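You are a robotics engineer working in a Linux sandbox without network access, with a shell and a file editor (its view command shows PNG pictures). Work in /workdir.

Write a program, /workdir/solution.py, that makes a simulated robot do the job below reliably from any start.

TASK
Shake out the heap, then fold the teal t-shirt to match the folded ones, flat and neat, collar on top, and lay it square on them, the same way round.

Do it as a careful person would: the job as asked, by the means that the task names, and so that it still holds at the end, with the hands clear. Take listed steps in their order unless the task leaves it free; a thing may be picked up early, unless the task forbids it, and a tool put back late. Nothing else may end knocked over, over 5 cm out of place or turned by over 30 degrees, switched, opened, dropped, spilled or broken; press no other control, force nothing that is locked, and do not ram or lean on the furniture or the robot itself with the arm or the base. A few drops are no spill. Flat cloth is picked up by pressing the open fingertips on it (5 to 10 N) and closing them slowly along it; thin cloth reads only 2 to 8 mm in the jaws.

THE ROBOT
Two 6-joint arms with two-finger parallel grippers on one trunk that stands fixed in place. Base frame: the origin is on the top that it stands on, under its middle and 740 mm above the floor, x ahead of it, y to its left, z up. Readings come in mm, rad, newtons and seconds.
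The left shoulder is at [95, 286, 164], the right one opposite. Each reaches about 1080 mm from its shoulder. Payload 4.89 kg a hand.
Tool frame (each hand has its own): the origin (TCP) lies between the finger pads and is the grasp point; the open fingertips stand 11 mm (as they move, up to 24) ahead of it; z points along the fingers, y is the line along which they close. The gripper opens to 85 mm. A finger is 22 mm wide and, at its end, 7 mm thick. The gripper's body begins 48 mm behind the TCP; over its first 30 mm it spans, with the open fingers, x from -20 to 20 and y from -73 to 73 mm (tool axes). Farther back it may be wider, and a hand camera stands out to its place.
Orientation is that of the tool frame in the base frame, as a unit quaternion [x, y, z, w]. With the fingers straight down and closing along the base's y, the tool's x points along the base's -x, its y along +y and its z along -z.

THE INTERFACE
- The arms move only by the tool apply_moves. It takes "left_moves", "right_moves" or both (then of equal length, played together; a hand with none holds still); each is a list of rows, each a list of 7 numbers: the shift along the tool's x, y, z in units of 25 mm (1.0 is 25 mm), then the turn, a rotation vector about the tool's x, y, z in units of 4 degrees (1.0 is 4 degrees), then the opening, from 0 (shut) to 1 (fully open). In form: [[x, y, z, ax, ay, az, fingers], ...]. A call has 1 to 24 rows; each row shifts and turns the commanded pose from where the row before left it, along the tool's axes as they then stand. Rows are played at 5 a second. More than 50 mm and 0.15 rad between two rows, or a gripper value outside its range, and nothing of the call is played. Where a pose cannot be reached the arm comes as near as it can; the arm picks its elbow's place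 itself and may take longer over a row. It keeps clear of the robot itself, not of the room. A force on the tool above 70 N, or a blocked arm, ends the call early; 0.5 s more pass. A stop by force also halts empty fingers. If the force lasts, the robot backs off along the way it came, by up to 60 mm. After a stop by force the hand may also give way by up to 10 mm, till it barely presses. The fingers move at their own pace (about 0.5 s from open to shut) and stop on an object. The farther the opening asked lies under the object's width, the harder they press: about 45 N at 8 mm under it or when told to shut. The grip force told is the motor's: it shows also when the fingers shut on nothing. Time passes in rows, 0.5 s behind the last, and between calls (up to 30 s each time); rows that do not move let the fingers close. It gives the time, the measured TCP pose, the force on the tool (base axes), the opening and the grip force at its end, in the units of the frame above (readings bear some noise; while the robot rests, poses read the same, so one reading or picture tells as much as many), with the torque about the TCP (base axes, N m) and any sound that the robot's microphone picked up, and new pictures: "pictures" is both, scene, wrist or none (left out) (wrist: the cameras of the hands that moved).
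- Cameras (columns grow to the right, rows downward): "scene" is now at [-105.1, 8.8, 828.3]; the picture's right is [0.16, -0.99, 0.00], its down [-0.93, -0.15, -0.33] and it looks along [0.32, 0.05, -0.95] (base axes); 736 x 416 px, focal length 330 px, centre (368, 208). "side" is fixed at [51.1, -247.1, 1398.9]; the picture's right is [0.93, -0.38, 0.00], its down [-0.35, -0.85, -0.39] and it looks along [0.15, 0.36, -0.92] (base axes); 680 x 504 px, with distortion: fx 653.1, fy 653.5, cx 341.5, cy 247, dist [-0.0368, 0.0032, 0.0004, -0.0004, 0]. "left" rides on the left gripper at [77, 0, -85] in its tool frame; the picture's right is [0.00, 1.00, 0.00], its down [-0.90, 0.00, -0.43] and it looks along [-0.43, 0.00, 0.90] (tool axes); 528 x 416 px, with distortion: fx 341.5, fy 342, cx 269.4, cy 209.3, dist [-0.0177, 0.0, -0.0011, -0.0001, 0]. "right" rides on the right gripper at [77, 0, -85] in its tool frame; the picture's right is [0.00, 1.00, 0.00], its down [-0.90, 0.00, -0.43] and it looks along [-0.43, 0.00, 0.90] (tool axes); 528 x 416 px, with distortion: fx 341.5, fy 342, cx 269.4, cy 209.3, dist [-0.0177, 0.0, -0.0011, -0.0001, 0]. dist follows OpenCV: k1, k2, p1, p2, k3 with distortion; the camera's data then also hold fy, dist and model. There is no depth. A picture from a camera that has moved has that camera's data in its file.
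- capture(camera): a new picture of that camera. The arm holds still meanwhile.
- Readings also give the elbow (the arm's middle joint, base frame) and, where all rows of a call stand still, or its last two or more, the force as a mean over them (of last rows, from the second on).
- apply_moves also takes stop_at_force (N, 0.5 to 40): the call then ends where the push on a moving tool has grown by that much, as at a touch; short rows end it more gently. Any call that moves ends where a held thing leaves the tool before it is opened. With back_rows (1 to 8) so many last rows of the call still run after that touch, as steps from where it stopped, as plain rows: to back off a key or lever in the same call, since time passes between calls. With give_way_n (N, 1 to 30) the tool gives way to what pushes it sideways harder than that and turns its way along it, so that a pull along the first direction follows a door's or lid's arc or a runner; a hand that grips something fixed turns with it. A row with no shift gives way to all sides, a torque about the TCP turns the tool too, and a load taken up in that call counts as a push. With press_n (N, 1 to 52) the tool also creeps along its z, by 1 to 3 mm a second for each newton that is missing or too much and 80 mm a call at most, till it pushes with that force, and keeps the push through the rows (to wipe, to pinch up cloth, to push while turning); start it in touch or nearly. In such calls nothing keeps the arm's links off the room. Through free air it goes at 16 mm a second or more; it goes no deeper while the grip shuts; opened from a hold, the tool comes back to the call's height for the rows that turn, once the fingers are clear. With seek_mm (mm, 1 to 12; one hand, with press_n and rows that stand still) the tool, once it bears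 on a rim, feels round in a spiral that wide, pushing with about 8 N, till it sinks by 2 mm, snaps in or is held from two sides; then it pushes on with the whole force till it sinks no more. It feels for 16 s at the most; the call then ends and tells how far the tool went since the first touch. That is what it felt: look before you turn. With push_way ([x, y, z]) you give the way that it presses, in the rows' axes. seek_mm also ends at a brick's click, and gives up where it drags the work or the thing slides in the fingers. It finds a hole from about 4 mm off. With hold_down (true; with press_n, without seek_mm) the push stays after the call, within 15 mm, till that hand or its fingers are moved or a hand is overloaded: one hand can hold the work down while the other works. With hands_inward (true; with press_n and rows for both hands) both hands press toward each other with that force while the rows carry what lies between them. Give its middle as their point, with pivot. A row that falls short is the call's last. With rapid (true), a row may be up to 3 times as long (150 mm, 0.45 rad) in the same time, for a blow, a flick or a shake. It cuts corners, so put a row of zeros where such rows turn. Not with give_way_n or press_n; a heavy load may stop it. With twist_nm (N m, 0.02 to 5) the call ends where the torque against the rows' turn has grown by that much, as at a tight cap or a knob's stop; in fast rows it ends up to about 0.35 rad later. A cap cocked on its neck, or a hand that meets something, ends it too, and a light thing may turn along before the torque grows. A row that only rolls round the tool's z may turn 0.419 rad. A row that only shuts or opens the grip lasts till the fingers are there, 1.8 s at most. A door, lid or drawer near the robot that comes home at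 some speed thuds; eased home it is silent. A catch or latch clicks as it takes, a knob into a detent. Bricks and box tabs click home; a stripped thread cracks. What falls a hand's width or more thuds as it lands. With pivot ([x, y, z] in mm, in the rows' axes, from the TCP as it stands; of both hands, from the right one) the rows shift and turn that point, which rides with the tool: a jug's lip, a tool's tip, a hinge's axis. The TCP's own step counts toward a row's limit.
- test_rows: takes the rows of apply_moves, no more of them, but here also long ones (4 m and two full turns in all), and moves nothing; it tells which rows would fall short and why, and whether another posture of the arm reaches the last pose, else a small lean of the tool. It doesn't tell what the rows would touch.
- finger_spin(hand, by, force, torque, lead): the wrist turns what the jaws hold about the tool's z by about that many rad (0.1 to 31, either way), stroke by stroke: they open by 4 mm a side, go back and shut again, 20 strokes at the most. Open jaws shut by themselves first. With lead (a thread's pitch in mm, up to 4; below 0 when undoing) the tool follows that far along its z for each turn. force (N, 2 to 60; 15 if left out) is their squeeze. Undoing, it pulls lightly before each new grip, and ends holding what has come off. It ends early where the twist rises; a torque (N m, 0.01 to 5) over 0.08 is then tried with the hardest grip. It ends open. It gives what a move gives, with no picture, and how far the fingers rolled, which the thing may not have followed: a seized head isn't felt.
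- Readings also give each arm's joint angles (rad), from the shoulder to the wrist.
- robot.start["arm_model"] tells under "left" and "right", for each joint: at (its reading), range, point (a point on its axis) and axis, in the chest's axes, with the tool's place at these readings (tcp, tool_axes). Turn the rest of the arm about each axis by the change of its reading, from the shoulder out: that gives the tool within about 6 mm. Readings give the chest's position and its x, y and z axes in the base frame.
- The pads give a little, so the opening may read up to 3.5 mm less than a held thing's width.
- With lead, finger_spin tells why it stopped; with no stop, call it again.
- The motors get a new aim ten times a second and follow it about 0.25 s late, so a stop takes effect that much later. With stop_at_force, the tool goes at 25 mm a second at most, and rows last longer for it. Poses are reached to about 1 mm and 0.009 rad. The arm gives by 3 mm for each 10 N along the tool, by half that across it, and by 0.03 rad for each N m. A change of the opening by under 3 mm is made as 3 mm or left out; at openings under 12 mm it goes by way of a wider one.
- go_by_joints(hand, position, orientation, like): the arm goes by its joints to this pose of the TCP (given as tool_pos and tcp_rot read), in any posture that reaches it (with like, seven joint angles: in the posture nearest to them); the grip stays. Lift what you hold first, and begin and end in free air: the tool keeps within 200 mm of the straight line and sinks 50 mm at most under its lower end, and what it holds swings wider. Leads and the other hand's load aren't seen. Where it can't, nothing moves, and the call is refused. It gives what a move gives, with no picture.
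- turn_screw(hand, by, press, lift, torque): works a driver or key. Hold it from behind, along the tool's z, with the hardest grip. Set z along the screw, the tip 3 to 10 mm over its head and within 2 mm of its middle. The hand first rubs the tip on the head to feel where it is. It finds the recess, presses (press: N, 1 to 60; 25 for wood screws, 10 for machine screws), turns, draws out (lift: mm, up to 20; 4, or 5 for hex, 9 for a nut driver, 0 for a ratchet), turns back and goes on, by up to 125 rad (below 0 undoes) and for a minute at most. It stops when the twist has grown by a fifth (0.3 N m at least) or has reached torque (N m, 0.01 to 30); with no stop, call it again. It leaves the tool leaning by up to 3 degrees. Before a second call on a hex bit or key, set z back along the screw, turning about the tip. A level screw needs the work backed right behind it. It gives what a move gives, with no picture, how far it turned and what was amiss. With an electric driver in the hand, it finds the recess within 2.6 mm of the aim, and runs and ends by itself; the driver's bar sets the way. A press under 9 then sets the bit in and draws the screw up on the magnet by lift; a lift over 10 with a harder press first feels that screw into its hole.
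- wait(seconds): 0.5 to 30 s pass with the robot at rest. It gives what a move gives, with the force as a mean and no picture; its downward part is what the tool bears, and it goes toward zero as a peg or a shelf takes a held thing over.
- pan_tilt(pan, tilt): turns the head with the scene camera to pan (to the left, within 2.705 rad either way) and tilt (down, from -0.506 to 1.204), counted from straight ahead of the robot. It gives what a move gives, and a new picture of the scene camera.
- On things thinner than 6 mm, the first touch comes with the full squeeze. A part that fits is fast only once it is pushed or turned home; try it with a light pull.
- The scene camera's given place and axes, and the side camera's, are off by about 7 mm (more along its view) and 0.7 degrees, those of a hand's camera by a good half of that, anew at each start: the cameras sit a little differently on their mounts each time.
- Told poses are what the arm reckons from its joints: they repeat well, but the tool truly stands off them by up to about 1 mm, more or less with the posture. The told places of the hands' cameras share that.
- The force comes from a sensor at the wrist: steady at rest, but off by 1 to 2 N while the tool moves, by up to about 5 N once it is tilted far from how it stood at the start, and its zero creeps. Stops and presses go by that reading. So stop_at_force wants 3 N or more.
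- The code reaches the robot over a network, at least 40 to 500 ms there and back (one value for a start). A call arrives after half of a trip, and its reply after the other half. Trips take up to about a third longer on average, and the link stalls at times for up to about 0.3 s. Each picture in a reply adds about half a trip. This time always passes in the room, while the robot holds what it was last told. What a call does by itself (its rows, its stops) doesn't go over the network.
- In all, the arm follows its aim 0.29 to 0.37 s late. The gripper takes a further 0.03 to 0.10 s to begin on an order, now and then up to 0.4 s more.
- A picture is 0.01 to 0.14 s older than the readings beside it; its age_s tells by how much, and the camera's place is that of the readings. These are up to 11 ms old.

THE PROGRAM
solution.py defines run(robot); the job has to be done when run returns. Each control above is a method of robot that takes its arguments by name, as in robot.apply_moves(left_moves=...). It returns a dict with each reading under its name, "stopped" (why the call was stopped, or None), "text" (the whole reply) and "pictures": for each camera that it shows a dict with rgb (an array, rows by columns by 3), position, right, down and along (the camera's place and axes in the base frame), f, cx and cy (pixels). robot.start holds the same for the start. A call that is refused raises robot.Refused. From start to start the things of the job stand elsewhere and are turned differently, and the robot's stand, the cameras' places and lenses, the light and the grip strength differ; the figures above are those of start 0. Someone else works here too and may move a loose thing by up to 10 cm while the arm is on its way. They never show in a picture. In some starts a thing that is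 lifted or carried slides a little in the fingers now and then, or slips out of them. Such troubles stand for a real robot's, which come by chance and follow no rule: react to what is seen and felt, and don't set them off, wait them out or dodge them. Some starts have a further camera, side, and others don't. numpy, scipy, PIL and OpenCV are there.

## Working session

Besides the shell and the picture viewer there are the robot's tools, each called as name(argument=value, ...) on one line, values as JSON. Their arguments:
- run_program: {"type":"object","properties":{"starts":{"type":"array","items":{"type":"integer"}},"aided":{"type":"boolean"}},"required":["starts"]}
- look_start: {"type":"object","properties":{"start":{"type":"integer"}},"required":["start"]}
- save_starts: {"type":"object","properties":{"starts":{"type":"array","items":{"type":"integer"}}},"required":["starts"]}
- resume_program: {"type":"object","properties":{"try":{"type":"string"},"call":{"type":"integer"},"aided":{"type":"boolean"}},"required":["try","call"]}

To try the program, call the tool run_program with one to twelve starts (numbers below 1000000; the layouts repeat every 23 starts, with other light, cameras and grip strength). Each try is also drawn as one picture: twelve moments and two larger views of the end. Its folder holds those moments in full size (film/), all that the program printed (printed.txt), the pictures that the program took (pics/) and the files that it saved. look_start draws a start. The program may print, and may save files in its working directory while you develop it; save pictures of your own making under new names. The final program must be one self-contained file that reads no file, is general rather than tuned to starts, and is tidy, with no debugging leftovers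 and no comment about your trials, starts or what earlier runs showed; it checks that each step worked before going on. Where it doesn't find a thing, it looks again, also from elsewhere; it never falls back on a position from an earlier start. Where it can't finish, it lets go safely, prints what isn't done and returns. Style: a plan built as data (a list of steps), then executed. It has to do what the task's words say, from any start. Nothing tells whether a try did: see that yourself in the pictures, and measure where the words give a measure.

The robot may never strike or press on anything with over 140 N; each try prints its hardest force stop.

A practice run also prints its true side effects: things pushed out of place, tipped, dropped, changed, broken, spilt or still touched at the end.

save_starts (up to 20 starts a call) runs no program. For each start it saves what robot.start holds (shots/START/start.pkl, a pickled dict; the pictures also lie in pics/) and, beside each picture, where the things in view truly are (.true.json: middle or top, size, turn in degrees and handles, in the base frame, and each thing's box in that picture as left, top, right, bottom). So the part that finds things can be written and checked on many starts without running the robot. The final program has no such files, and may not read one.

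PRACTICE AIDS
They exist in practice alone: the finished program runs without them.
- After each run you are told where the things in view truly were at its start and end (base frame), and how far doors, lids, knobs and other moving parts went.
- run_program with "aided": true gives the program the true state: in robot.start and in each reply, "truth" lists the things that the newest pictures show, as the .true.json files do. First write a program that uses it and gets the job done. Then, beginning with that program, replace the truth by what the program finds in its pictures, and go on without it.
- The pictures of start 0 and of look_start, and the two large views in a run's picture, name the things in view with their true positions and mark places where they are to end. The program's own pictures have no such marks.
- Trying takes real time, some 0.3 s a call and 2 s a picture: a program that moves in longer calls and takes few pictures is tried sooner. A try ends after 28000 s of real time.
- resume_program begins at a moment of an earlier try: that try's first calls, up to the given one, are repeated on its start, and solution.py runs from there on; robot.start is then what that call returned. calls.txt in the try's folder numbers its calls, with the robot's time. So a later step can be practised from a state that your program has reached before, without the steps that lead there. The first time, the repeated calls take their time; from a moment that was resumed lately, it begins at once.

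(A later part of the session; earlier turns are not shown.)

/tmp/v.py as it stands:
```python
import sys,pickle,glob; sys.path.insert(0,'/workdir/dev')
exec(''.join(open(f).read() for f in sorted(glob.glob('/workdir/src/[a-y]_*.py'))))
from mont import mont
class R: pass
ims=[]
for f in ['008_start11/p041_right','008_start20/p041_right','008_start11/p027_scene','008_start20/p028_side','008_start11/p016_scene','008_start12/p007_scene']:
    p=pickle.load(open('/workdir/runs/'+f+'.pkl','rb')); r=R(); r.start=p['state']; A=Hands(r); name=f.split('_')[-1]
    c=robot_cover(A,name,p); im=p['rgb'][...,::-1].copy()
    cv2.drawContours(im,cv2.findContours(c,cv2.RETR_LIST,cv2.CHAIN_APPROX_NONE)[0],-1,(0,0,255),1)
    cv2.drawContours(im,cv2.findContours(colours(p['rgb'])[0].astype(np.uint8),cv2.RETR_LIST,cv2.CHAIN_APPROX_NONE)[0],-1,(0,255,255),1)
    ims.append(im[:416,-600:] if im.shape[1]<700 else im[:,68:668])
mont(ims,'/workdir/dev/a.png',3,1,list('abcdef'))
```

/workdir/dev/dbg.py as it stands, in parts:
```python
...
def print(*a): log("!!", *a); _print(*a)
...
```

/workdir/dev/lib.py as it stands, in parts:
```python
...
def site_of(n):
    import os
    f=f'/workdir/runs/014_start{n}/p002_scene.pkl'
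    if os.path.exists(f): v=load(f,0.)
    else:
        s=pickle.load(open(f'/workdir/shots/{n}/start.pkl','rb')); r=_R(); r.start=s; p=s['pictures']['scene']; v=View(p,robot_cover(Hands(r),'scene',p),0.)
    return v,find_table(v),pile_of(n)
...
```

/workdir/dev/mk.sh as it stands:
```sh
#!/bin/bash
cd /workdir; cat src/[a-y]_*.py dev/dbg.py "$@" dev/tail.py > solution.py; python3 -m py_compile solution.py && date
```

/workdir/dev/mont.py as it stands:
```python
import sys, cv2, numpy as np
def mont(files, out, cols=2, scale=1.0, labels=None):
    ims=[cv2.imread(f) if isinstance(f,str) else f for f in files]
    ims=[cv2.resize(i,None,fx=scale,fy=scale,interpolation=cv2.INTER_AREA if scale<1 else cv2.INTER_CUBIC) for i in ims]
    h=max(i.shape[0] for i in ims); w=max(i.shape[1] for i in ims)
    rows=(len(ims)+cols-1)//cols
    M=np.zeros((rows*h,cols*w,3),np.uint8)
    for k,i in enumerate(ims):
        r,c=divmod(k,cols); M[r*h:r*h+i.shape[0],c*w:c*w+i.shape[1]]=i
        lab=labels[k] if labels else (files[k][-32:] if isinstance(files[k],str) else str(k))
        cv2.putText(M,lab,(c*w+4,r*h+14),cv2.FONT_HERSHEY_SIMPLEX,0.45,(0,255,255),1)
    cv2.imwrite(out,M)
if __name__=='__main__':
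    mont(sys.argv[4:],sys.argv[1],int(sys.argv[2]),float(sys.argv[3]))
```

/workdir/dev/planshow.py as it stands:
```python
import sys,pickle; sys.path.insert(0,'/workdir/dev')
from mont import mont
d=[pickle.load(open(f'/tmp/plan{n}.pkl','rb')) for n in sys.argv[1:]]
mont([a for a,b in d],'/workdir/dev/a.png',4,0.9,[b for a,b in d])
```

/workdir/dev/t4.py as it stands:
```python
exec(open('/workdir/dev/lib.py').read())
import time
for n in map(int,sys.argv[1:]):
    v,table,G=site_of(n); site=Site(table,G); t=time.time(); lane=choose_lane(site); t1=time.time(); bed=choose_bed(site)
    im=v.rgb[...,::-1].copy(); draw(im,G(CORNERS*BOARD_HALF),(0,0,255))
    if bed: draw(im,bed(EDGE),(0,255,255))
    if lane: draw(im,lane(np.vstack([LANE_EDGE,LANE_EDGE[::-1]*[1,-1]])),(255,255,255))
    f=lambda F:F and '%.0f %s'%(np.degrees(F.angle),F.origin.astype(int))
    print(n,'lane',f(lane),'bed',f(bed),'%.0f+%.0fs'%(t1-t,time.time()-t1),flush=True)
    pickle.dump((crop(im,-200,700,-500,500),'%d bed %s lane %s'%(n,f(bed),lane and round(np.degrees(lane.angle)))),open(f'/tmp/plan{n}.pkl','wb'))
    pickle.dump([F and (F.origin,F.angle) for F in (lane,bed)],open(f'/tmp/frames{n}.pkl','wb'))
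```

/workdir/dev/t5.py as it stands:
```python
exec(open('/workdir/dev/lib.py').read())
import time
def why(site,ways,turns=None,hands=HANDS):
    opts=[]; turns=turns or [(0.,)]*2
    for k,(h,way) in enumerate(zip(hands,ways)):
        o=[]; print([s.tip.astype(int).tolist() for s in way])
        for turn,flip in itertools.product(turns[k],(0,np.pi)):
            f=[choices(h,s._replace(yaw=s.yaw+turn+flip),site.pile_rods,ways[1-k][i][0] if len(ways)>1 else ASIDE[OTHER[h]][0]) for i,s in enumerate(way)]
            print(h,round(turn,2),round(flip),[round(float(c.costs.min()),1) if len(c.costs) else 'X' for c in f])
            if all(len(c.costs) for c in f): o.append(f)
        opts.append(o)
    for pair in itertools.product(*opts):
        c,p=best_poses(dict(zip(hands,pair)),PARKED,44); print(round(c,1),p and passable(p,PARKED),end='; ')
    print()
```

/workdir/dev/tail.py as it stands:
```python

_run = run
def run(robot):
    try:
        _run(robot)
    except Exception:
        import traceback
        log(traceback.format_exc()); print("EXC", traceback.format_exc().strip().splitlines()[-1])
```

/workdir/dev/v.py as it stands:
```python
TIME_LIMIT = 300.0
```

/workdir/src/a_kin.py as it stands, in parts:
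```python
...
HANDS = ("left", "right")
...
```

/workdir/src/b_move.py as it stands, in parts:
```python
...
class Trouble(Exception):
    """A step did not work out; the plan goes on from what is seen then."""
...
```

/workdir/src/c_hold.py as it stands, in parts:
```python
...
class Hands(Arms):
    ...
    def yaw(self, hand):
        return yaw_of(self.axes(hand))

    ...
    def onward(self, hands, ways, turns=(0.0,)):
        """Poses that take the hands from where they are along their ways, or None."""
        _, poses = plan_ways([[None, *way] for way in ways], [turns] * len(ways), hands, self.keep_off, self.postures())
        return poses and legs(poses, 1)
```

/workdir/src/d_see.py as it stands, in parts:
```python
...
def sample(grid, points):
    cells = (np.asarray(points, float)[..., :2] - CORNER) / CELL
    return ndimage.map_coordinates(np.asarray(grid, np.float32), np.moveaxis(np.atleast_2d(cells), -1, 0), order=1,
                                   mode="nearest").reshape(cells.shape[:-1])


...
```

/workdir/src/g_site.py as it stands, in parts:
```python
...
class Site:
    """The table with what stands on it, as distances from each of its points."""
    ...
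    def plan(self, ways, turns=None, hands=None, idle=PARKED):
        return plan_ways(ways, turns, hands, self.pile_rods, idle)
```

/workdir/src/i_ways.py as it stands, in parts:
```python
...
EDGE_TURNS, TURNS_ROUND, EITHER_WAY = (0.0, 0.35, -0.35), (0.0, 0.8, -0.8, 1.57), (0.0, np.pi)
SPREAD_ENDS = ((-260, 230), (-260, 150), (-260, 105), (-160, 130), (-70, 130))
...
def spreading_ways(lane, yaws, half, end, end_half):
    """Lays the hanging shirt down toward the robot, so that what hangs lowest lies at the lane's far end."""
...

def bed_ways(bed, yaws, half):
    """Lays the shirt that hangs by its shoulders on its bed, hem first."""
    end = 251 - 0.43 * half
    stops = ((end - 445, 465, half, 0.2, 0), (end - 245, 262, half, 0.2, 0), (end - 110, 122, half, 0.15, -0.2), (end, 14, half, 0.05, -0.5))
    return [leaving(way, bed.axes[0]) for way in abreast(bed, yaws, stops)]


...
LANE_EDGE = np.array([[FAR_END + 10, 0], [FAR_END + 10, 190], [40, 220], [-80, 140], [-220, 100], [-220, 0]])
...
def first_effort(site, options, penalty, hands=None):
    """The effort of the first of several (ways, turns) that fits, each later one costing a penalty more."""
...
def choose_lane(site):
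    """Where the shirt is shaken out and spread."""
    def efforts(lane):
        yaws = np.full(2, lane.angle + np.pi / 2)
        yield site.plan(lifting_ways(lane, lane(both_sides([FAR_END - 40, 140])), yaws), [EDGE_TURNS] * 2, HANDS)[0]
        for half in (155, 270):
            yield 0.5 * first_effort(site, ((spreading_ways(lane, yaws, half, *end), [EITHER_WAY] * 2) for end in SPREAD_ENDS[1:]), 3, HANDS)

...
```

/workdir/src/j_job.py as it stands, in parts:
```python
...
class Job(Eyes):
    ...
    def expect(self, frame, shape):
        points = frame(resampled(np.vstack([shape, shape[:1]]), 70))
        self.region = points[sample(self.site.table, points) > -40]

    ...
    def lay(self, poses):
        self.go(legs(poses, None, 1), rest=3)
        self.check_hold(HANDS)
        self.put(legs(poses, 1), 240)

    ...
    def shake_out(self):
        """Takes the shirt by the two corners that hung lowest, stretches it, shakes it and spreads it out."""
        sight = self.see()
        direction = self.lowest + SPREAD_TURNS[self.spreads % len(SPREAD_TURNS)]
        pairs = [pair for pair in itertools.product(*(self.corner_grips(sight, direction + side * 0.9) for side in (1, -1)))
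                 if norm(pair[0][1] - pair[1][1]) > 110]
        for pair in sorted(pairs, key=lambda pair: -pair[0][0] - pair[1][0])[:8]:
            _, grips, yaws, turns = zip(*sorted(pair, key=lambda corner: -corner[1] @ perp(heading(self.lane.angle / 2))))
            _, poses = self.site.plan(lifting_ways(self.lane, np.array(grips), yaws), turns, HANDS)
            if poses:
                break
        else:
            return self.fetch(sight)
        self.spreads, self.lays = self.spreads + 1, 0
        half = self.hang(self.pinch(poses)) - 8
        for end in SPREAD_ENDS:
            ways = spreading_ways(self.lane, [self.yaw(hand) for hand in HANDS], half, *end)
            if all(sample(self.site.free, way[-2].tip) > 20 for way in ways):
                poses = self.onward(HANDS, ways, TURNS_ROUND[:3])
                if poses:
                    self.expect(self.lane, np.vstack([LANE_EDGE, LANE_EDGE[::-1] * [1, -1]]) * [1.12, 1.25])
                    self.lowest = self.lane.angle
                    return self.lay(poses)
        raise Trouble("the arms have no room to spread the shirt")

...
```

```bash
cd /workdir; cat > /tmp/q1.py <<'E'
exec(open('/workdir/dev/t5.py').read())
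for n in (7,19,0,2,10,15,17):
    v,table,G=site_of(n); site=Site(table,G); lane=choose_lane(site); print(n,lane.origin,np.degrees(lane.angle))
    for half in (155,270):
      for end in SPREAD_ENDS:
        ways=spreading_ways(lane,np.full(2,lane.angle+np.pi/2),half,*end)
        print('  ',half,end,[(int(sample(site.table,w[-2].tip)),int(sample(site.posts,w[-2].tip)),int(sample(site.board,w[-2].tip))) for w in ways], round(site.plan(ways,[EITHER_WAY]*2,HANDS)[0],1))
E
OMP_NUM_THREADS=1 python3 /tmp/q1.py
```

```text
7 [162. -26.] 29.999999999999996
   155 (-260, 230) [(64, 95, 489), (160, 68, 489)] 100.0
   155 (-260, 150) [(67, 93, 489), (164, 73, 488)] 100.0
   155 (-260, 105) [(89, 85, 487), (176, 117, 483)] 100.0
   155 (-160, 130) [(157, 0, 394), (170, 133, 392)] 100.0
   155 (-70, 130) [(235, 21, 306), (147, 184, 303)] 100.0
   270 (-260, 230) [(77, 101, 435), (83, 38, 443)] 100.0
   270 (-260, 150) [(117, 40, 430), (160, 96, 429)] 100.0
   270 (-260, 105) [(141, 25, 427), (203, 136, 423)] 100.0
   270 (-160, 130) [(157, 0, 394), (170, 133, 392)] 100.0
   270 (-70, 130) [(235, 21, 306), (147, 184, 303)] 100.0
19 [186. -26.] 50.0
   155 (-260, 230) [(158, 113, 497), (58, 57, 483)] 100.0
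   155 (-260, 150) [(162, 113, 496), (62, 57, 484)] 100.0
   155 (-260, 105) [(199, 122, 487), (107, 67, 484)] 100.0
   155 (-160, 130) [(232, 25, 399), (92, 154, 389)] 100.0
   155 (-70, 130) [(284, -25, 312), (100, 228, 300)] 100.0
   270 (-260, 230) [(129, 76, 456), (-8, 131, 425)] 100.0
   270 (-260, 150) [(196, 53, 438), (68, 117, 424)] 100.0
   270 (-260, 105) [(233, 67, 428), (112, 124, 424)] 100.0
   270 (-160, 130) [(232, 25, 399), (92, 154, 389)] 100.0
   270 (-70, 130) [(284, -25, 312), (100, 228, 300)] 100.0
0 [258.  82.] 25.0
   155 (-260, 230) [(144, 79, 482), (198, 144, 505)] 1.1
   155 (-260, 150) [(146, 74, 482), (203, 139, 504)] 1.2
   155 (-260, 105) [(165, 29, 482), (245, 94, 495)] 100.0
   155 (-160, 130) [(241, 102, 389), (192, 134, 407)] 0.4
   155 (-70, 130) [(281, 167, 300), (163, 189, 319)] 0.4
   270 (-260, 230) [(151, 155, 423), (110, 172, 473)] 2.6
   270 (-260, 150) [(200, 94, 423), (184, 141, 446)] 1.4
   270 (-260, 105) [(219, 59, 423), (226, 98, 436)] 3.0
   270 (-160, 130) [(241, 102, 389), (192, 134, 407)] 0.6
   270 (-70, 130) [(281, 167, 300), (163, 189, 319)] 0.5
2 [198.  34.] 35.0
   155 (-260, 230) [(163, 58, 480), (155, 111, 492)] 100.0
   155 (-260, 150) [(166, 55, 479), (159, 115, 490)] 100.0
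   155 (-260, 105) [(196, 33, 477), (203, 151, 479)] 100.0
   155 (-160, 130) [(251, 7, 385), (163, 163, 394)] 100.0
   155 (-70, 130) [(292, 73, 296), (147, 178, 308)] 2.1
   270 (-260, 230) [(158, 102, 424), (71, 119, 458)] 2.8
   270 (-260, 150) [(211, 23, 420), (149, 158, 433)] 100.0
   270 (-260, 105) [(241, -18, 418), (193, 143, 420)] 100.0
   270 (-160, 130) [(251, 7, 385), (163, 163, 394)] 100.0
   270 (-70, 130) [(292, 73, 296), (147, 178, 308)] 2.5
10 [162. -26.] -50.0
   155 (-260, 230) [(172, 91, 60), (54, 97, 292)] 100.0
   155 (-260, 150) [(174, 93, 63), (58, 95, 288)] 100.0
   155 (-260, 105) [(193, 114, 86), (92, 88, 247)] 100.0
   155 (-160, 130) [(269, 185, -5), (134, 0, 250)] 100.0
   155 (-70, 130) [(301, 178, 40), (192, 16, 264)] 100.0
   270 (-260, 230) [(194, 143, -28), (35, 99, 352)] 5.1
   270 (-260, 150) [(229, 150, 12), (96, 40, 272)] 100.0
   270 (-260, 105) [(248, 166, 36), (131, 28, 227)] 100.0
   270 (-160, 130) [(269, 185, -5), (134, 0, 250)] 100.0
   270 (-70, 130) [(301, 178, 40), (192, 16, 264)] 100.0
15 [186. -44.] 50.0
   155 (-260, 230) [(132, 127, 483), (53, 44, 495)] 100.0
   155 (-260, 150) [(136, 128, 483), (58, 44, 494)] 100.0
   155 (-260, 105) [(174, 139, 485), (103, 50, 492)] 100.0
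   155 (-160, 130) [(205, 42, 389), (88, 139, 399)] 100.0
   155 (-70, 130) [(256, -15, 300), (95, 229, 309)] 100.0
   270 (-260, 230) [(102, 82, 438), (-13, 123, 438)] 100.0
   270 (-260, 150) [(169, 69, 423), (65, 104, 434)] 100.0
   270 (-260, 105) [(207, 85, 425), (109, 108, 432)] 100.0
   270 (-160, 130) [(205, 42, 389), (88, 139, 399)] 100.0
   270 (-70, 130) [(256, -15, 300), (95, 229, 309)] 100.0
17 [150. -50.] -40.0
   155 (-260, 230) [(165, 117, 187), (28, 103, 432)] 100.0
   155 (-260, 150) [(165, 121, 190), (31, 99, 427)] 100.0
   155 (-260, 105) [(169, 153, 217), (60, 75, 384)] 100.0
   155 (-160, 130) [(261, 138, 136), (116, 31, 387)] 100.0
   155 (-70, 130) [(328, 138, 117), (185, 63, 372)] 2.2
   270 (-260, 230) [(183, 120, 97), (25, 136, 492)] 100.0
   270 (-260, 150) [(225, 162, 143), (77, 61, 414)] 100.0
   270 (-260, 105) [(228, 128, 179), (106, 25, 370)] 100.0
   270 (-160, 130) [(261, 138, 136), (116, 31, 387)] 100.0
   270 (-70, 130) [(328, 138, 117), (185, 63, 372)] 100.0
```

```bash
cd /workdir; python3 - <<'E'
import re
p='src/i_ways.py'; s=open(p).read()
s=s.replace('''            yield 0.5 * first_effort(site, ((spreading_ways(lane, yaws, half, *end), [EITHER_WAY] * 2) for end in SPREAD_ENDS[1:]), 3, HANDS)''','''            yield first_effort(site, ((ways, [EITHER_WAY] * 2) for ways in spreading_options(site, lane, yaws, half)), 1, HANDS)''')
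s=s.replace('''def bed_ways(''','''def spreading_options(site, lane, yaws, half):
    """The spreading ways, longest and widest first, that end on the free table."""
    options = (spreading_ways(lane, yaws, half, *end) for end in SPREAD_ENDS)
    return (ways for ways in options if all(sample(site.free, way[-2].tip) > 15 for way in ways))


def bed_ways(''')
open(p,'w').write(s)
p='src/j_job.py'; s=open(p).read()
old=s[s.index("        for end in SPREAD_ENDS:\n"):s.index('        raise Trouble("the arms have no room to spread')]
new='''        for ways in spreading_options(self.site, self.lane, [self.yaw(hand) for hand in HANDS], half):
            poses = self.onward(HANDS, ways, TURNS_ROUND[:3])
            if poses:
                self.expect(self.lane, np.vstack([LANE_EDGE, LANE_EDGE[::-1] * [1, -1]]) * [1.12, 1.25])
                self.lowest = self.lane.angle
                return self.lay(poses)
'''
s=s.replace(old,new); open(p,'w').write(s)
E
(OMP_NUM_THREADS=1 python3 dev/t4.py 7 19 0 2 & OMP_NUM_THREADS=1 python3 dev/t4.py 10 15 17 6; wait); python3 dev/planshow.py 7 19 0 2 10 15 17 6
```

```text
7 lane 25 [156  34] bed -65 [246  46] 20+11s
10 lane -35 [150 -50] bed None 17+28s
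19 lane -30 [156 -32] bed -65 [240  52] 23+13s
15 lane -35 [150 -50] bed -50 [264  34] 17+16s
0 lane 35 [258  52] bed -55 [282  64] 4+8s
2 lane 25 [162  10] bed -50 [264  52] 15+10s
17 lane -35 [150 -50] bed -60 [252  22] 20+12s
6 lane 5 [348  52] bed 35 [336 184] 1+16s
```

View /workdir/dev/a.png

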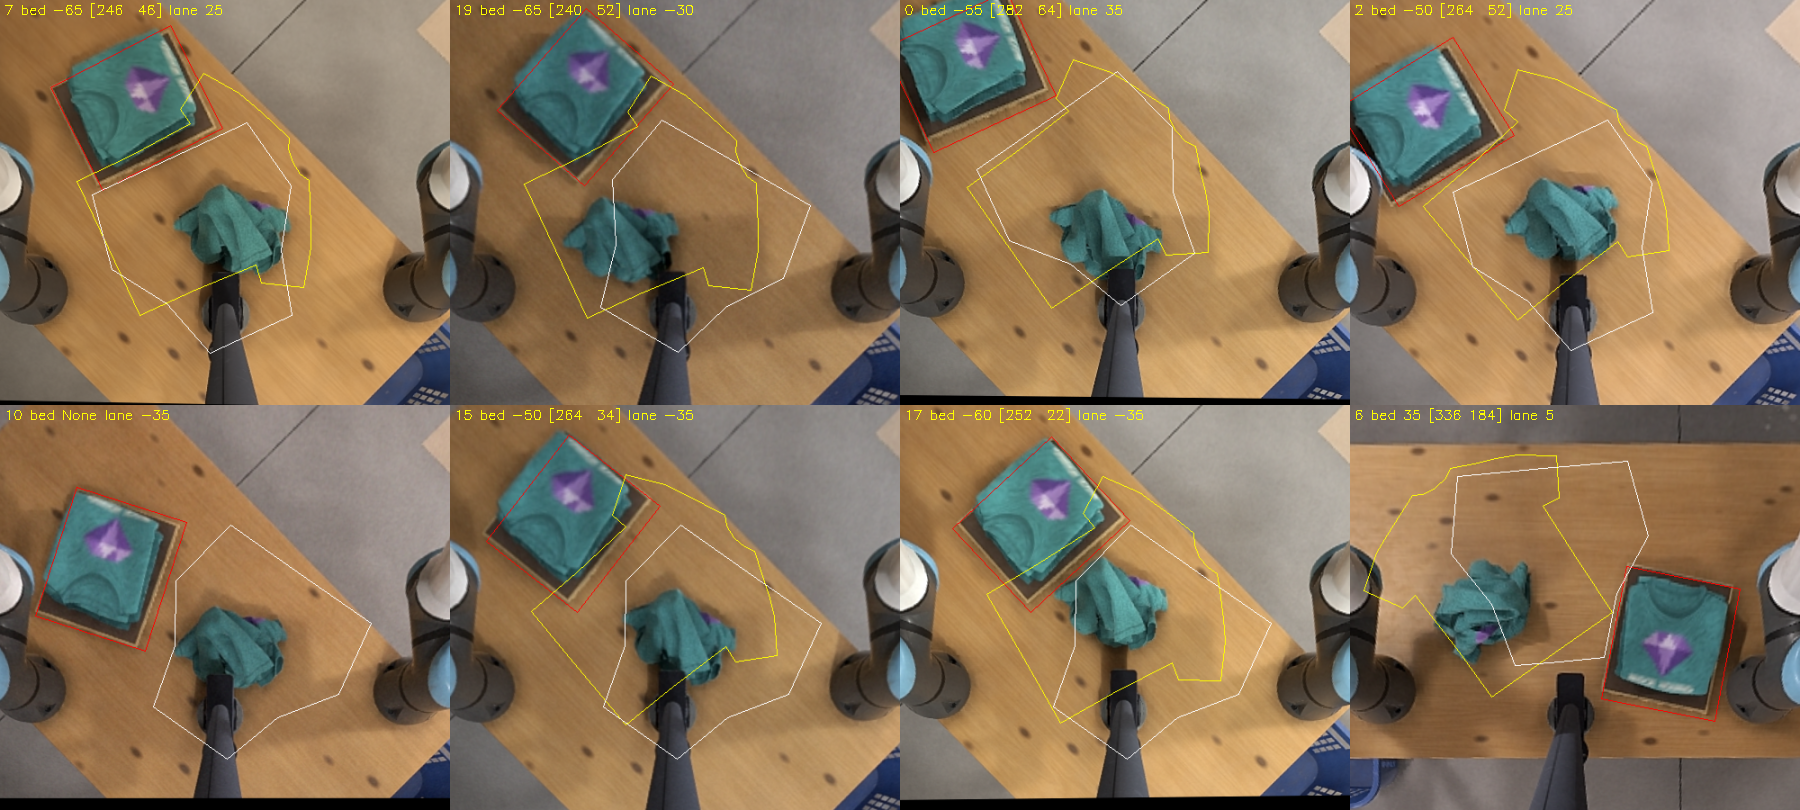

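```bash
cd /workdir; dev/mk.sh dev/v.py
```

```text
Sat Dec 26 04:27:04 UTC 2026
```

run_program(starts=[70,73,74,75,80,81,83,85,69,71,76,78], aided=true)

```text
start 70: the program ran to its end; ended at 323 s after 123 calls; force stops 0; side effects: none; picture: runs/016_start70/film.png
truly, at the start (base frame, mm): teal t-shirt middle [210.0, -130.0, 30.0], its own corners (two of the hem, then the upper outer ends) [[132.0, -111.0, 2.0], [200.0, -159.0, 5.0], [201.0, -216.0, 1.0], [152.0, -42.0, 1.0]], the middle of its top edge [310.0, -151.0, 9.0], 18% lying open; folded teal t-shirt middle [312.0, 255.0, 40.0], turned 102.0 degrees; folded teal t-shirt middle [301.0, 242.0, 19.0], turned 99.0 degrees; shirt display board middle [307.0, 251.0, 5.0], turned 101.0 degrees
truly, at the end (base frame, mm): teal t-shirt middle [350.0, 242.0, 58.0], its own corners (two of the hem, then the upper outer ends) [[504.0, 135.0, 9.0], [333.0, 321.0, 57.0], [364.0, 306.0, 77.0], [293.0, 131.0, 23.0]], the middle of its top edge [219.0, 238.0, 52.0], 36% lying open; folded teal t-shirt middle [312.0, 255.0, 40.0], turned 102.0 degrees; folded teal t-shirt middle [301.0, 242.0, 19.0], turned 99.0 degrees; shirt display board middle [307.0, 251.0, 5.0], turned 101.0 degrees
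lay it face down: the shoulders do not show
lay it face down: the shoulders do not show
lay it face down: the shoulders do not show
Not done: check it on the pile

start 73: the program ran to its end; ended at 312 s after 128 calls; force stops 0; side effects: none; picture: runs/016_start73/film.png
truly, at the start (base frame, mm): teal t-shirt middle [288.0, -120.0, 30.0], its own corners (two of the hem, then the upper outer ends) [[207.0, -112.0, 2.0], [281.0, -150.0, 5.0], [289.0, -206.0, 1.0], [219.0, -40.0, 1.0]], the middle of its top edge [389.0, -128.0, 9.0], 18% lying open; folded teal t-shirt middle [279.0, 285.0, 40.0], turned 88.0 degrees
truly, at the end (base frame, mm): teal t-shirt middle [363.0, -81.0, 5.0], its own corners (two of the hem, then the upper outer ends) [[88.0, -177.0, 13.0], [164.0, 121.0, 16.0], [513.0, 136.0, 1.0], [442.0, -236.0, 1.0]], the middle of its top edge [567.0, -129.0, 2.0], 91% lying open; folded teal t-shirt middle [279.0, 285.0, 40.0], turned 88.0 degrees; folded teal t-shirt middle [270.0, 284.0, 19.0], turned 85.0 degrees; shirt display board middle [274.0, 282.0, 5.0], turned 86.0 degrees
lay it face down: the shoulders do not show
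fold it in half: stopped in row 13 (left hand): the held thing left the tool; the commanded pose is now the measured one
fold it in half: the hem is not where it should be
lay it face down: the shoulders do not show
lay it face down: the shoulders do not show
shake out the shirt: the cloth is not in the fingers
Not done: check that it lies flat; fold the right side in; fold the left side in; fold it in half; lay it on the pile; check it on the pile

start 74: the program ran to its end; ended at 319 s after 131 calls; force stops 0; side effects: none; picture: runs/016_start74/film.png
truly, at the start (base frame, mm): teal t-shirt middle [189.0, -55.0, 30.0], its own corners (two of the hem, then the upper outer ends) [[114.0, -27.0, 2.0], [175.0, -82.0, 5.0], [169.0, -139.0, 1.0], [143.0, 39.0, 1.0]], the middle of its top edge [285.0, -89.0, 9.0], 18% lying open
truly, at the end (base frame, mm): teal t-shirt middle [231.0, -113.0, 14.0], its own corners (two of the hem, then the upper outer ends) [[250.0, 62.0, 20.0], [341.0, 71.0, 5.0], [382.0, -233.0, 1.0], [155.0, -186.0, 19.0]], the middle of its top edge [186.0, -226.0, 6.0], 46% lying open
lay it face down: the shoulders do not show
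lay it face down: the shoulders do not show
lay it face down: the shoulders do not show
lay it face down: the shoulders do not show
lay it face down: the shoulders do not show
lay it face down: the shoulders do not show
lay it face down: the shoulders do not show
lay it face down: the shoulders do not show
lay it face down: the shoulders do not show
Not done: lay it face down; check that it lies flat; fold the right side in; fold the left side in; fold it in half; lay it on the pile; check it on the pile

start 75: the program ran to its end; ended at 327 s after 128 calls; force stops 0; side effects: none; picture: runs/016_start75/film.png
truly, at the start (base frame, mm): teal t-shirt middle [234.0, 190.0, 30.0], its own corners (two of the hem, then the upper outer ends) [[313.0, 179.0, 2.0], [241.0, 220.0, 5.0], [235.0, 277.0, 1.0], [299.0, 108.0, 1.0]], the middle of its top edge [132.0, 203.0, 9.0], 18% lying open
truly, at the end (base frame, mm): teal t-shirt middle [387.0, 188.0, 6.0], its own corners (two of the hem, then the upper outer ends) [[299.0, -99.0, 12.0], [105.0, 162.0, 6.0], [320.0, 399.0, 1.0], [524.0, 163.0, 2.0]], the middle of its top edge [545.0, 319.0, 2.0], 86% lying open
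check that it lies flat: the shirt does not lie flat and face down
lay it face down: the shoulders do not show
lay it on the pile: no free way for the arms
lay it on the pile: the cloth is not in the fingers
lay it on the pile: the arms have no room to take the cloth there
lay it face down: the shoulders do not show
Not done: check that it lies flat; fold the right side in; fold the left side in; fold it in half; lay it on the pile; check it on the pile

start 80: the program ran to its end; ended at 312 s after 128 calls; force stops 0; side effects: none; picture: runs/016_start80/film.png
truly, at the start (base frame, mm): teal t-shirt middle [256.0, 0.0, 30.0], its own corners (two of the hem, then the upper outer ends) [[185.0, 40.0, 2.0], [237.0, -25.0, 5.0], [222.0, -80.0, 1.0], [224.0, 101.0, 1.0]], the middle of its top edge [345.0, -49.0, 9.0], 18% lying open; folded teal t-shirt middle [391.0, 395.0, 40.0], turned 98.0 degrees
truly, at the end (base frame, mm): teal t-shirt middle [246.0, -4.0, 6.0], its own corners (two of the hem, then the upper outer ends) [[61.0, -215.0, 12.0], [297.0, -207.0, 2.0], [513.0, -1.0, 3.0], [46.0, 182.0, 19.0]], the middle of its top edge [307.0, 183.0, 2.0], 83% lying open; folded teal t-shirt middle [391.0, 395.0, 40.0], turned 98.0 degrees; folded teal t-shirt middle [379.0, 385.0, 19.0], turned 95.0 degrees; shirt display board middle [386.0, 392.0, 5.0], turned 97.0 degrees
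shake out the shirt: the cloth is not in the fingers
lay it face down: the shoulders do not show
lay it face down: the shoulders do not show
lay it face down: the shoulders do not show
lay it face down: the shoulders do not show
lay it face down: the shoulders do not show
lay it face down: the shoulders do not show
lay it face down: the shoulders do not show
lay it face down: the shoulders do not show
Not done: lay it face down; check that it lies flat; fold the right side in; fold the left side in; fold it in half; lay it on the pile; check it on the pile

start 81: the program ran to its end; ended at 312 s after 121 calls; force stops 0; side effects: none; picture: runs/016_start81/film.png
truly, at the start (base frame, mm): teal t-shirt middle [372.0, -120.0, 30.0], its own corners (two of the hem, then the upper outer ends) [[292.0, -129.0, 2.0], [372.0, -151.0, 5.0], [392.0, -204.0, 1.0], [288.0, -57.0, 1.0]], the middle of its top edge [473.0, -107.0, 9.0], 18% lying open
truly, at the end (base frame, mm): teal t-shirt middle [298.0, -11.0, 6.0], its own corners (two of the hem, then the upper outer ends) [[45.0, -155.0, 2.0], [330.0, -260.0, 3.0], [557.0, -37.0, 1.0], [158.0, 201.0, 11.0]], the middle of its top edge [402.0, 126.0, 23.0], 83% lying open; folded teal t-shirt middle [320.0, 317.0, 40.0], turned 77.0 degrees; folded teal t-shirt middle [310.0, 319.0, 19.0], turned 75.0 degrees; shirt display board middle [314.0, 315.0, 5.0], turned 76.0 degrees
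check that it lies flat: the shirt does not lie flat and face down
lay it face down: the shoulders do not show
lay it face down: the shoulders cannot be taken
lay it face down: the shoulders cannot be taken
lay it face down: the shoulders do not show
lay it face down: the shoulders do not show
lay it face down: the shoulders do not show
lay it face down: the shoulders do not show
Not done: lay it face down; check that it lies flat; fold the right side in; fold the left side in; fold it in half; lay it on the pile; check it on the pile

start 83: the program ran to its end; ended at 310 s after 121 calls; force stops 0; side effects: none; picture: runs/016_start83/film.png
truly, at the start (base frame, mm): teal t-shirt middle [288.0, -47.0, 30.0], its own corners (two of the hem, then the upper outer ends) [[209.0, -37.0, 2.0], [281.0, -77.0, 5.0], [287.0, -134.0, 1.0], [222.0, 34.0, 1.0]], the middle of its top edge [390.0, -59.0, 9.0], 18% lying open; folded teal t-shirt middle [311.0, 369.0, 40.0], turned 66.0 degrees; folded teal t-shirt middle [301.0, 365.0, 19.0], turned 64.0 degrees; shirt display board middle [305.0, 369.0, 5.0], turned 65.0 degrees
truly, at the end (base frame, mm): teal t-shirt middle [379.0, 2.0, 6.0], its own corners (two of the hem, then the upper outer ends) [[131.0, -44.0, 10.0], [134.0, 129.0, 15.0], [493.0, 164.0, 1.0], [480.0, 25.0, 15.0]], the middle of its top edge [594.0, -37.0, 2.0], 70% lying open; folded teal t-shirt middle [311.0, 369.0, 40.0], turned 66.0 degrees; folded teal t-shirt middle [301.0, 365.0, 19.0], turned 64.0 degrees; shirt display board middle [305.0, 369.0, 5.0], turned 65.0 degrees
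check that it lies flat: the shirt does not lie flat and face down
lay it face down: the shoulders do not show
lay it face down: the shoulders do not show
check that it lies flat: the shirt does not lie flat and face down
check that it lies flat: the shirt does not lie flat and face down
lay it face down: the shoulders do not show
Not done: fold the left side in; fold it in half; lay it on the pile; check it on the pile

start 85: the program ran to its end; ended at 292 s after 121 calls; force stops 0; side effects: none; picture: runs/016_start85/film.png
truly, at the start (base frame, mm): teal t-shirt middle [308.0, -29.0, 30.0], its own corners (two of the hem, then the upper outer ends) [[229.0, -41.0, 2.0], [309.0, -60.0, 5.0], [331.0, -112.0, 1.0], [222.0, 31.0, 1.0]], the middle of its top edge [409.0, -12.0, 9.0], 17% lying open; folded teal t-shirt middle [356.0, 333.0, 40.0], turned 96.0 degrees; folded teal t-shirt middle [343.0, 324.0, 19.0], turned 93.0 degrees; shirt display board middle [351.0, 330.0, 5.0], turned 95.0 degrees
truly, at the end (base frame, mm): teal t-shirt middle [346.0, 331.0, 62.0], its own corners (two of the hem, then the upper outer ends) [[478.0, 276.0, 49.0], [335.0, 379.0, 52.0], [407.0, 362.0, 63.0], [261.0, 185.0, 6.0]], the middle of its top edge [252.0, 379.0, 52.0], 34% lying open; folded teal t-shirt middle [356.0, 333.0, 40.0], turned 96.0 degrees; folded teal t-shirt middle [344.0, 324.0, 19.0], turned 93.0 degrees; shirt display board middle [351.0, 330.0, 5.0], turned 95.0 degrees
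lay it face down: the shoulders do not show
lay it face down: the shoulders do not show
lay it face down: the shoulders do not show
check that it lies flat: the shirt does not lie flat and face down

start 69: the program ran to its end; ended at 333 s after 143 calls; force stops 0; side effects: fair tee is still touched; picture: runs/016_start69/film.png
truly, at the start (base frame, mm): teal t-shirt middle [158.0, 30.0, 30.0], its own corners (two of the hem, then the upper outer ends) [[140.0, 109.0, 2.0], [128.0, 27.0, 5.0], [77.0, 1.0, 1.0], [211.0, 121.0, 1.0]], the middle of its top edge [184.0, -68.0, 9.0], 18% lying open; folded teal t-shirt middle [539.0, 343.0, 40.0], turned 25.0 degrees; folded teal t-shirt middle [531.0, 348.0, 19.0], turned 22.0 degrees; shirt display board middle [534.0, 346.0, 5.0], turned 24.0 degrees
truly, at the end (base frame, mm): teal t-shirt middle [142.0, -128.0, 17.0], its own corners (two of the hem, then the upper outer ends) [[168.0, -3.0, 3.0], [71.0, 51.0, 4.0], [147.0, -110.0, 21.0], [281.0, -171.0, 8.0]], the middle of its top edge [121.0, -264.0, 26.0], 34% lying open
lay it face down: the shoulders do not show
lay it face down: the shoulders do not show
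lay it face down: the shoulders do not show
lay it face down: the shoulders do not show
lay it face down: the shoulders do not show
lay it face down: the shoulders do not show
lay it face down: the shoulders do not show
lay it face down: the shoulders cannot be taken
lay it face down: the shoulders do not show
Not done: lay it face down; check that it lies flat; fold the right side in; fold the left side in; fold it in half; lay it on the pile; check it on the pile

start 71: the program ran to its end; ended at 307 s after 220 calls; force stops 0; side effects: fair tee is still touched; picture: runs/016_start71/film.png
truly, at the start (base frame, mm): teal t-shirt middle [210.0, 12.0, 30.0], its own corners (two of the hem, then the upper outer ends) [[155.0, 72.0, 2.0], [185.0, -6.0, 5.0], [154.0, -53.0, 1.0], [211.0, 117.0, 1.0]], the middle of its top edge [280.0, -61.0, 9.0], 17% lying open; folded teal t-shirt middle [428.0, 331.0, 40.0], turned 32.0 degrees; folded teal t-shirt middle [423.0, 339.0, 19.0], turned 29.0 degrees; shirt display board middle [423.0, 334.0, 5.0], turned 31.0 degrees
truly, at the end (base frame, mm): teal t-shirt middle [140.0, -19.0, 16.0], its own corners (two of the hem, then the upper outer ends) [[11.0, 69.0, 26.0], [62.0, -149.0, 21.0], [229.0, -121.0, 1.0], [189.0, 234.0, 10.0]], the middle of its top edge [314.0, 15.0, 2.0], 58% lying open
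shake out the shirt: the cloth is not in the fingers
lay it face down: no room for the arms on this way
lay it face down: the shoulders do not show
lay it face down: no place to look from
lay it face down: an arm fell short
shake out the shirt: an arm fell short
shake out the shirt: an arm fell short
shake out the shirt: an arm fell short
shake out the shirt: an arm fell short
shake out the shirt: an arm fell short
survey the table: an arm fell short
survey the table: an arm fell short
survey the table: an arm fell short
survey the table: an arm fell short
survey the table: an arm fell short
survey the table: an arm fell short
survey the table: an arm fell short
survey the table: an arm fell short
survey the table: an arm fell short
survey the table: an arm fell short
survey the table: an arm fell short
survey the table: an arm fell short
survey the table: an arm fell short
survey the table: an arm fell short
Not done: survey the table; shake out the shirt; lay it face down; check that it lies flat; fold the right side in; fold the left side in; fold it in half; lay it on the pile; check it on the pile

start 76: the program ran to its end; ended at 319 s after 130 calls; force stops 0; side effects: none; picture: runs/016_start76/film.png
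truly, at the start (base frame, mm): teal t-shirt middle [181.0, -24.0, 30.0], its own corners (two of the hem, then the upper outer ends) [[143.0, 47.0, 2.0], [152.0, -36.0, 5.0], [110.0, -74.0, 1.0], [209.0, 77.0, 1.0]], the middle of its top edge [230.0, -114.0, 9.0], 18% lying open; folded teal t-shirt middle [459.0, 195.0, 40.0], turned 27.0 degrees; folded teal t-shirt middle [452.0, 201.0, 19.0], turned 24.0 degrees; shirt display board middle [454.0, 198.0, 5.0], turned 26.0 degrees
truly, at the end (base frame, mm): teal t-shirt middle [147.0, 5.0, 12.0], its own corners (two of the hem, then the upper outer ends) [[107.0, 272.0, 2.0], [45.0, 129.0, 25.0], [146.0, -91.0, 24.0], [370.0, 29.0, 2.0]], the middle of its top edge [184.0, -123.0, 2.0], 52% lying open; folded teal t-shirt middle [459.0, 195.0, 40.0], turned 27.0 degrees; folded teal t-shirt middle [452.0, 201.0, 19.0], turned 24.0 degrees; shirt display board middle [454.0, 198.0, 5.0], turned 26.0 degrees
shake out the shirt: the cloth is not in the fingers
lay it face down: the shoulders do not show
lay it face down: the shoulders do not show
lay it face down: the shoulders cannot be taken
shake out the shirt: the cloth is not in the fingers
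shake out the shirt: the shirt cannot be taken with both hands
lay it face down: the shoulders do not show
lay it face down: the shoulders do not show
lay it face down: the shoulders do not show
Not done: lay it face down; check that it lies flat; fold the right side in; fold the left side in; fold it in half; lay it on the pile; check it on the pile

start 78: the program ran to its end; ended at 311 s after 123 calls; force stops 0; side effects: none; picture: runs/016_start78/film.png
truly, at the start (base frame, mm): teal t-shirt middle [174.0, -65.0, 30.0], its own corners (two of the hem, then the upper outer ends) [[165.0, 15.0, 2.0], [143.0, -64.0, 5.0], [90.0, -84.0, 1.0], [237.0, 19.0, 1.0]], the middle of its top edge [186.0, -166.0, 9.0], 18% lying open; folded teal t-shirt middle [520.0, 280.0, 40.0], turned 58.0 degrees; folded teal t-shirt middle [504.0, 279.0, 19.0], turned 56.0 degrees; shirt display board middle [514.0, 281.0, 5.0], turned 57.0 degrees
truly, at the end (base frame, mm): teal t-shirt middle [310.0, -35.0, 14.0], its own corners (two of the hem, then the upper outer ends) [[345.0, -142.0, 7.0], [448.0, -89.0, 26.0], [341.0, -4.0, 12.0], [266.0, -58.0, 12.0]], the middle of its top edge [382.0, -115.0, 2.0], 26% lying open; folded teal t-shirt middle [520.0, 280.0, 40.0], turned 58.0 degrees; folded teal t-shirt middle [504.0, 279.0, 19.0], turned 56.0 degrees; shirt display board middle [514.0, 281.0, 5.0], turned 57.0 degrees
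lay it face down: the shoulders do not show
lay it face down: the shoulders do not show
lay it face down: the shoulders do not show
check that it lies flat: the shirt does not lie flat and face down
lay it face down: the shoulders do not show
Not done: lay it on the pile; check it on the pile
```

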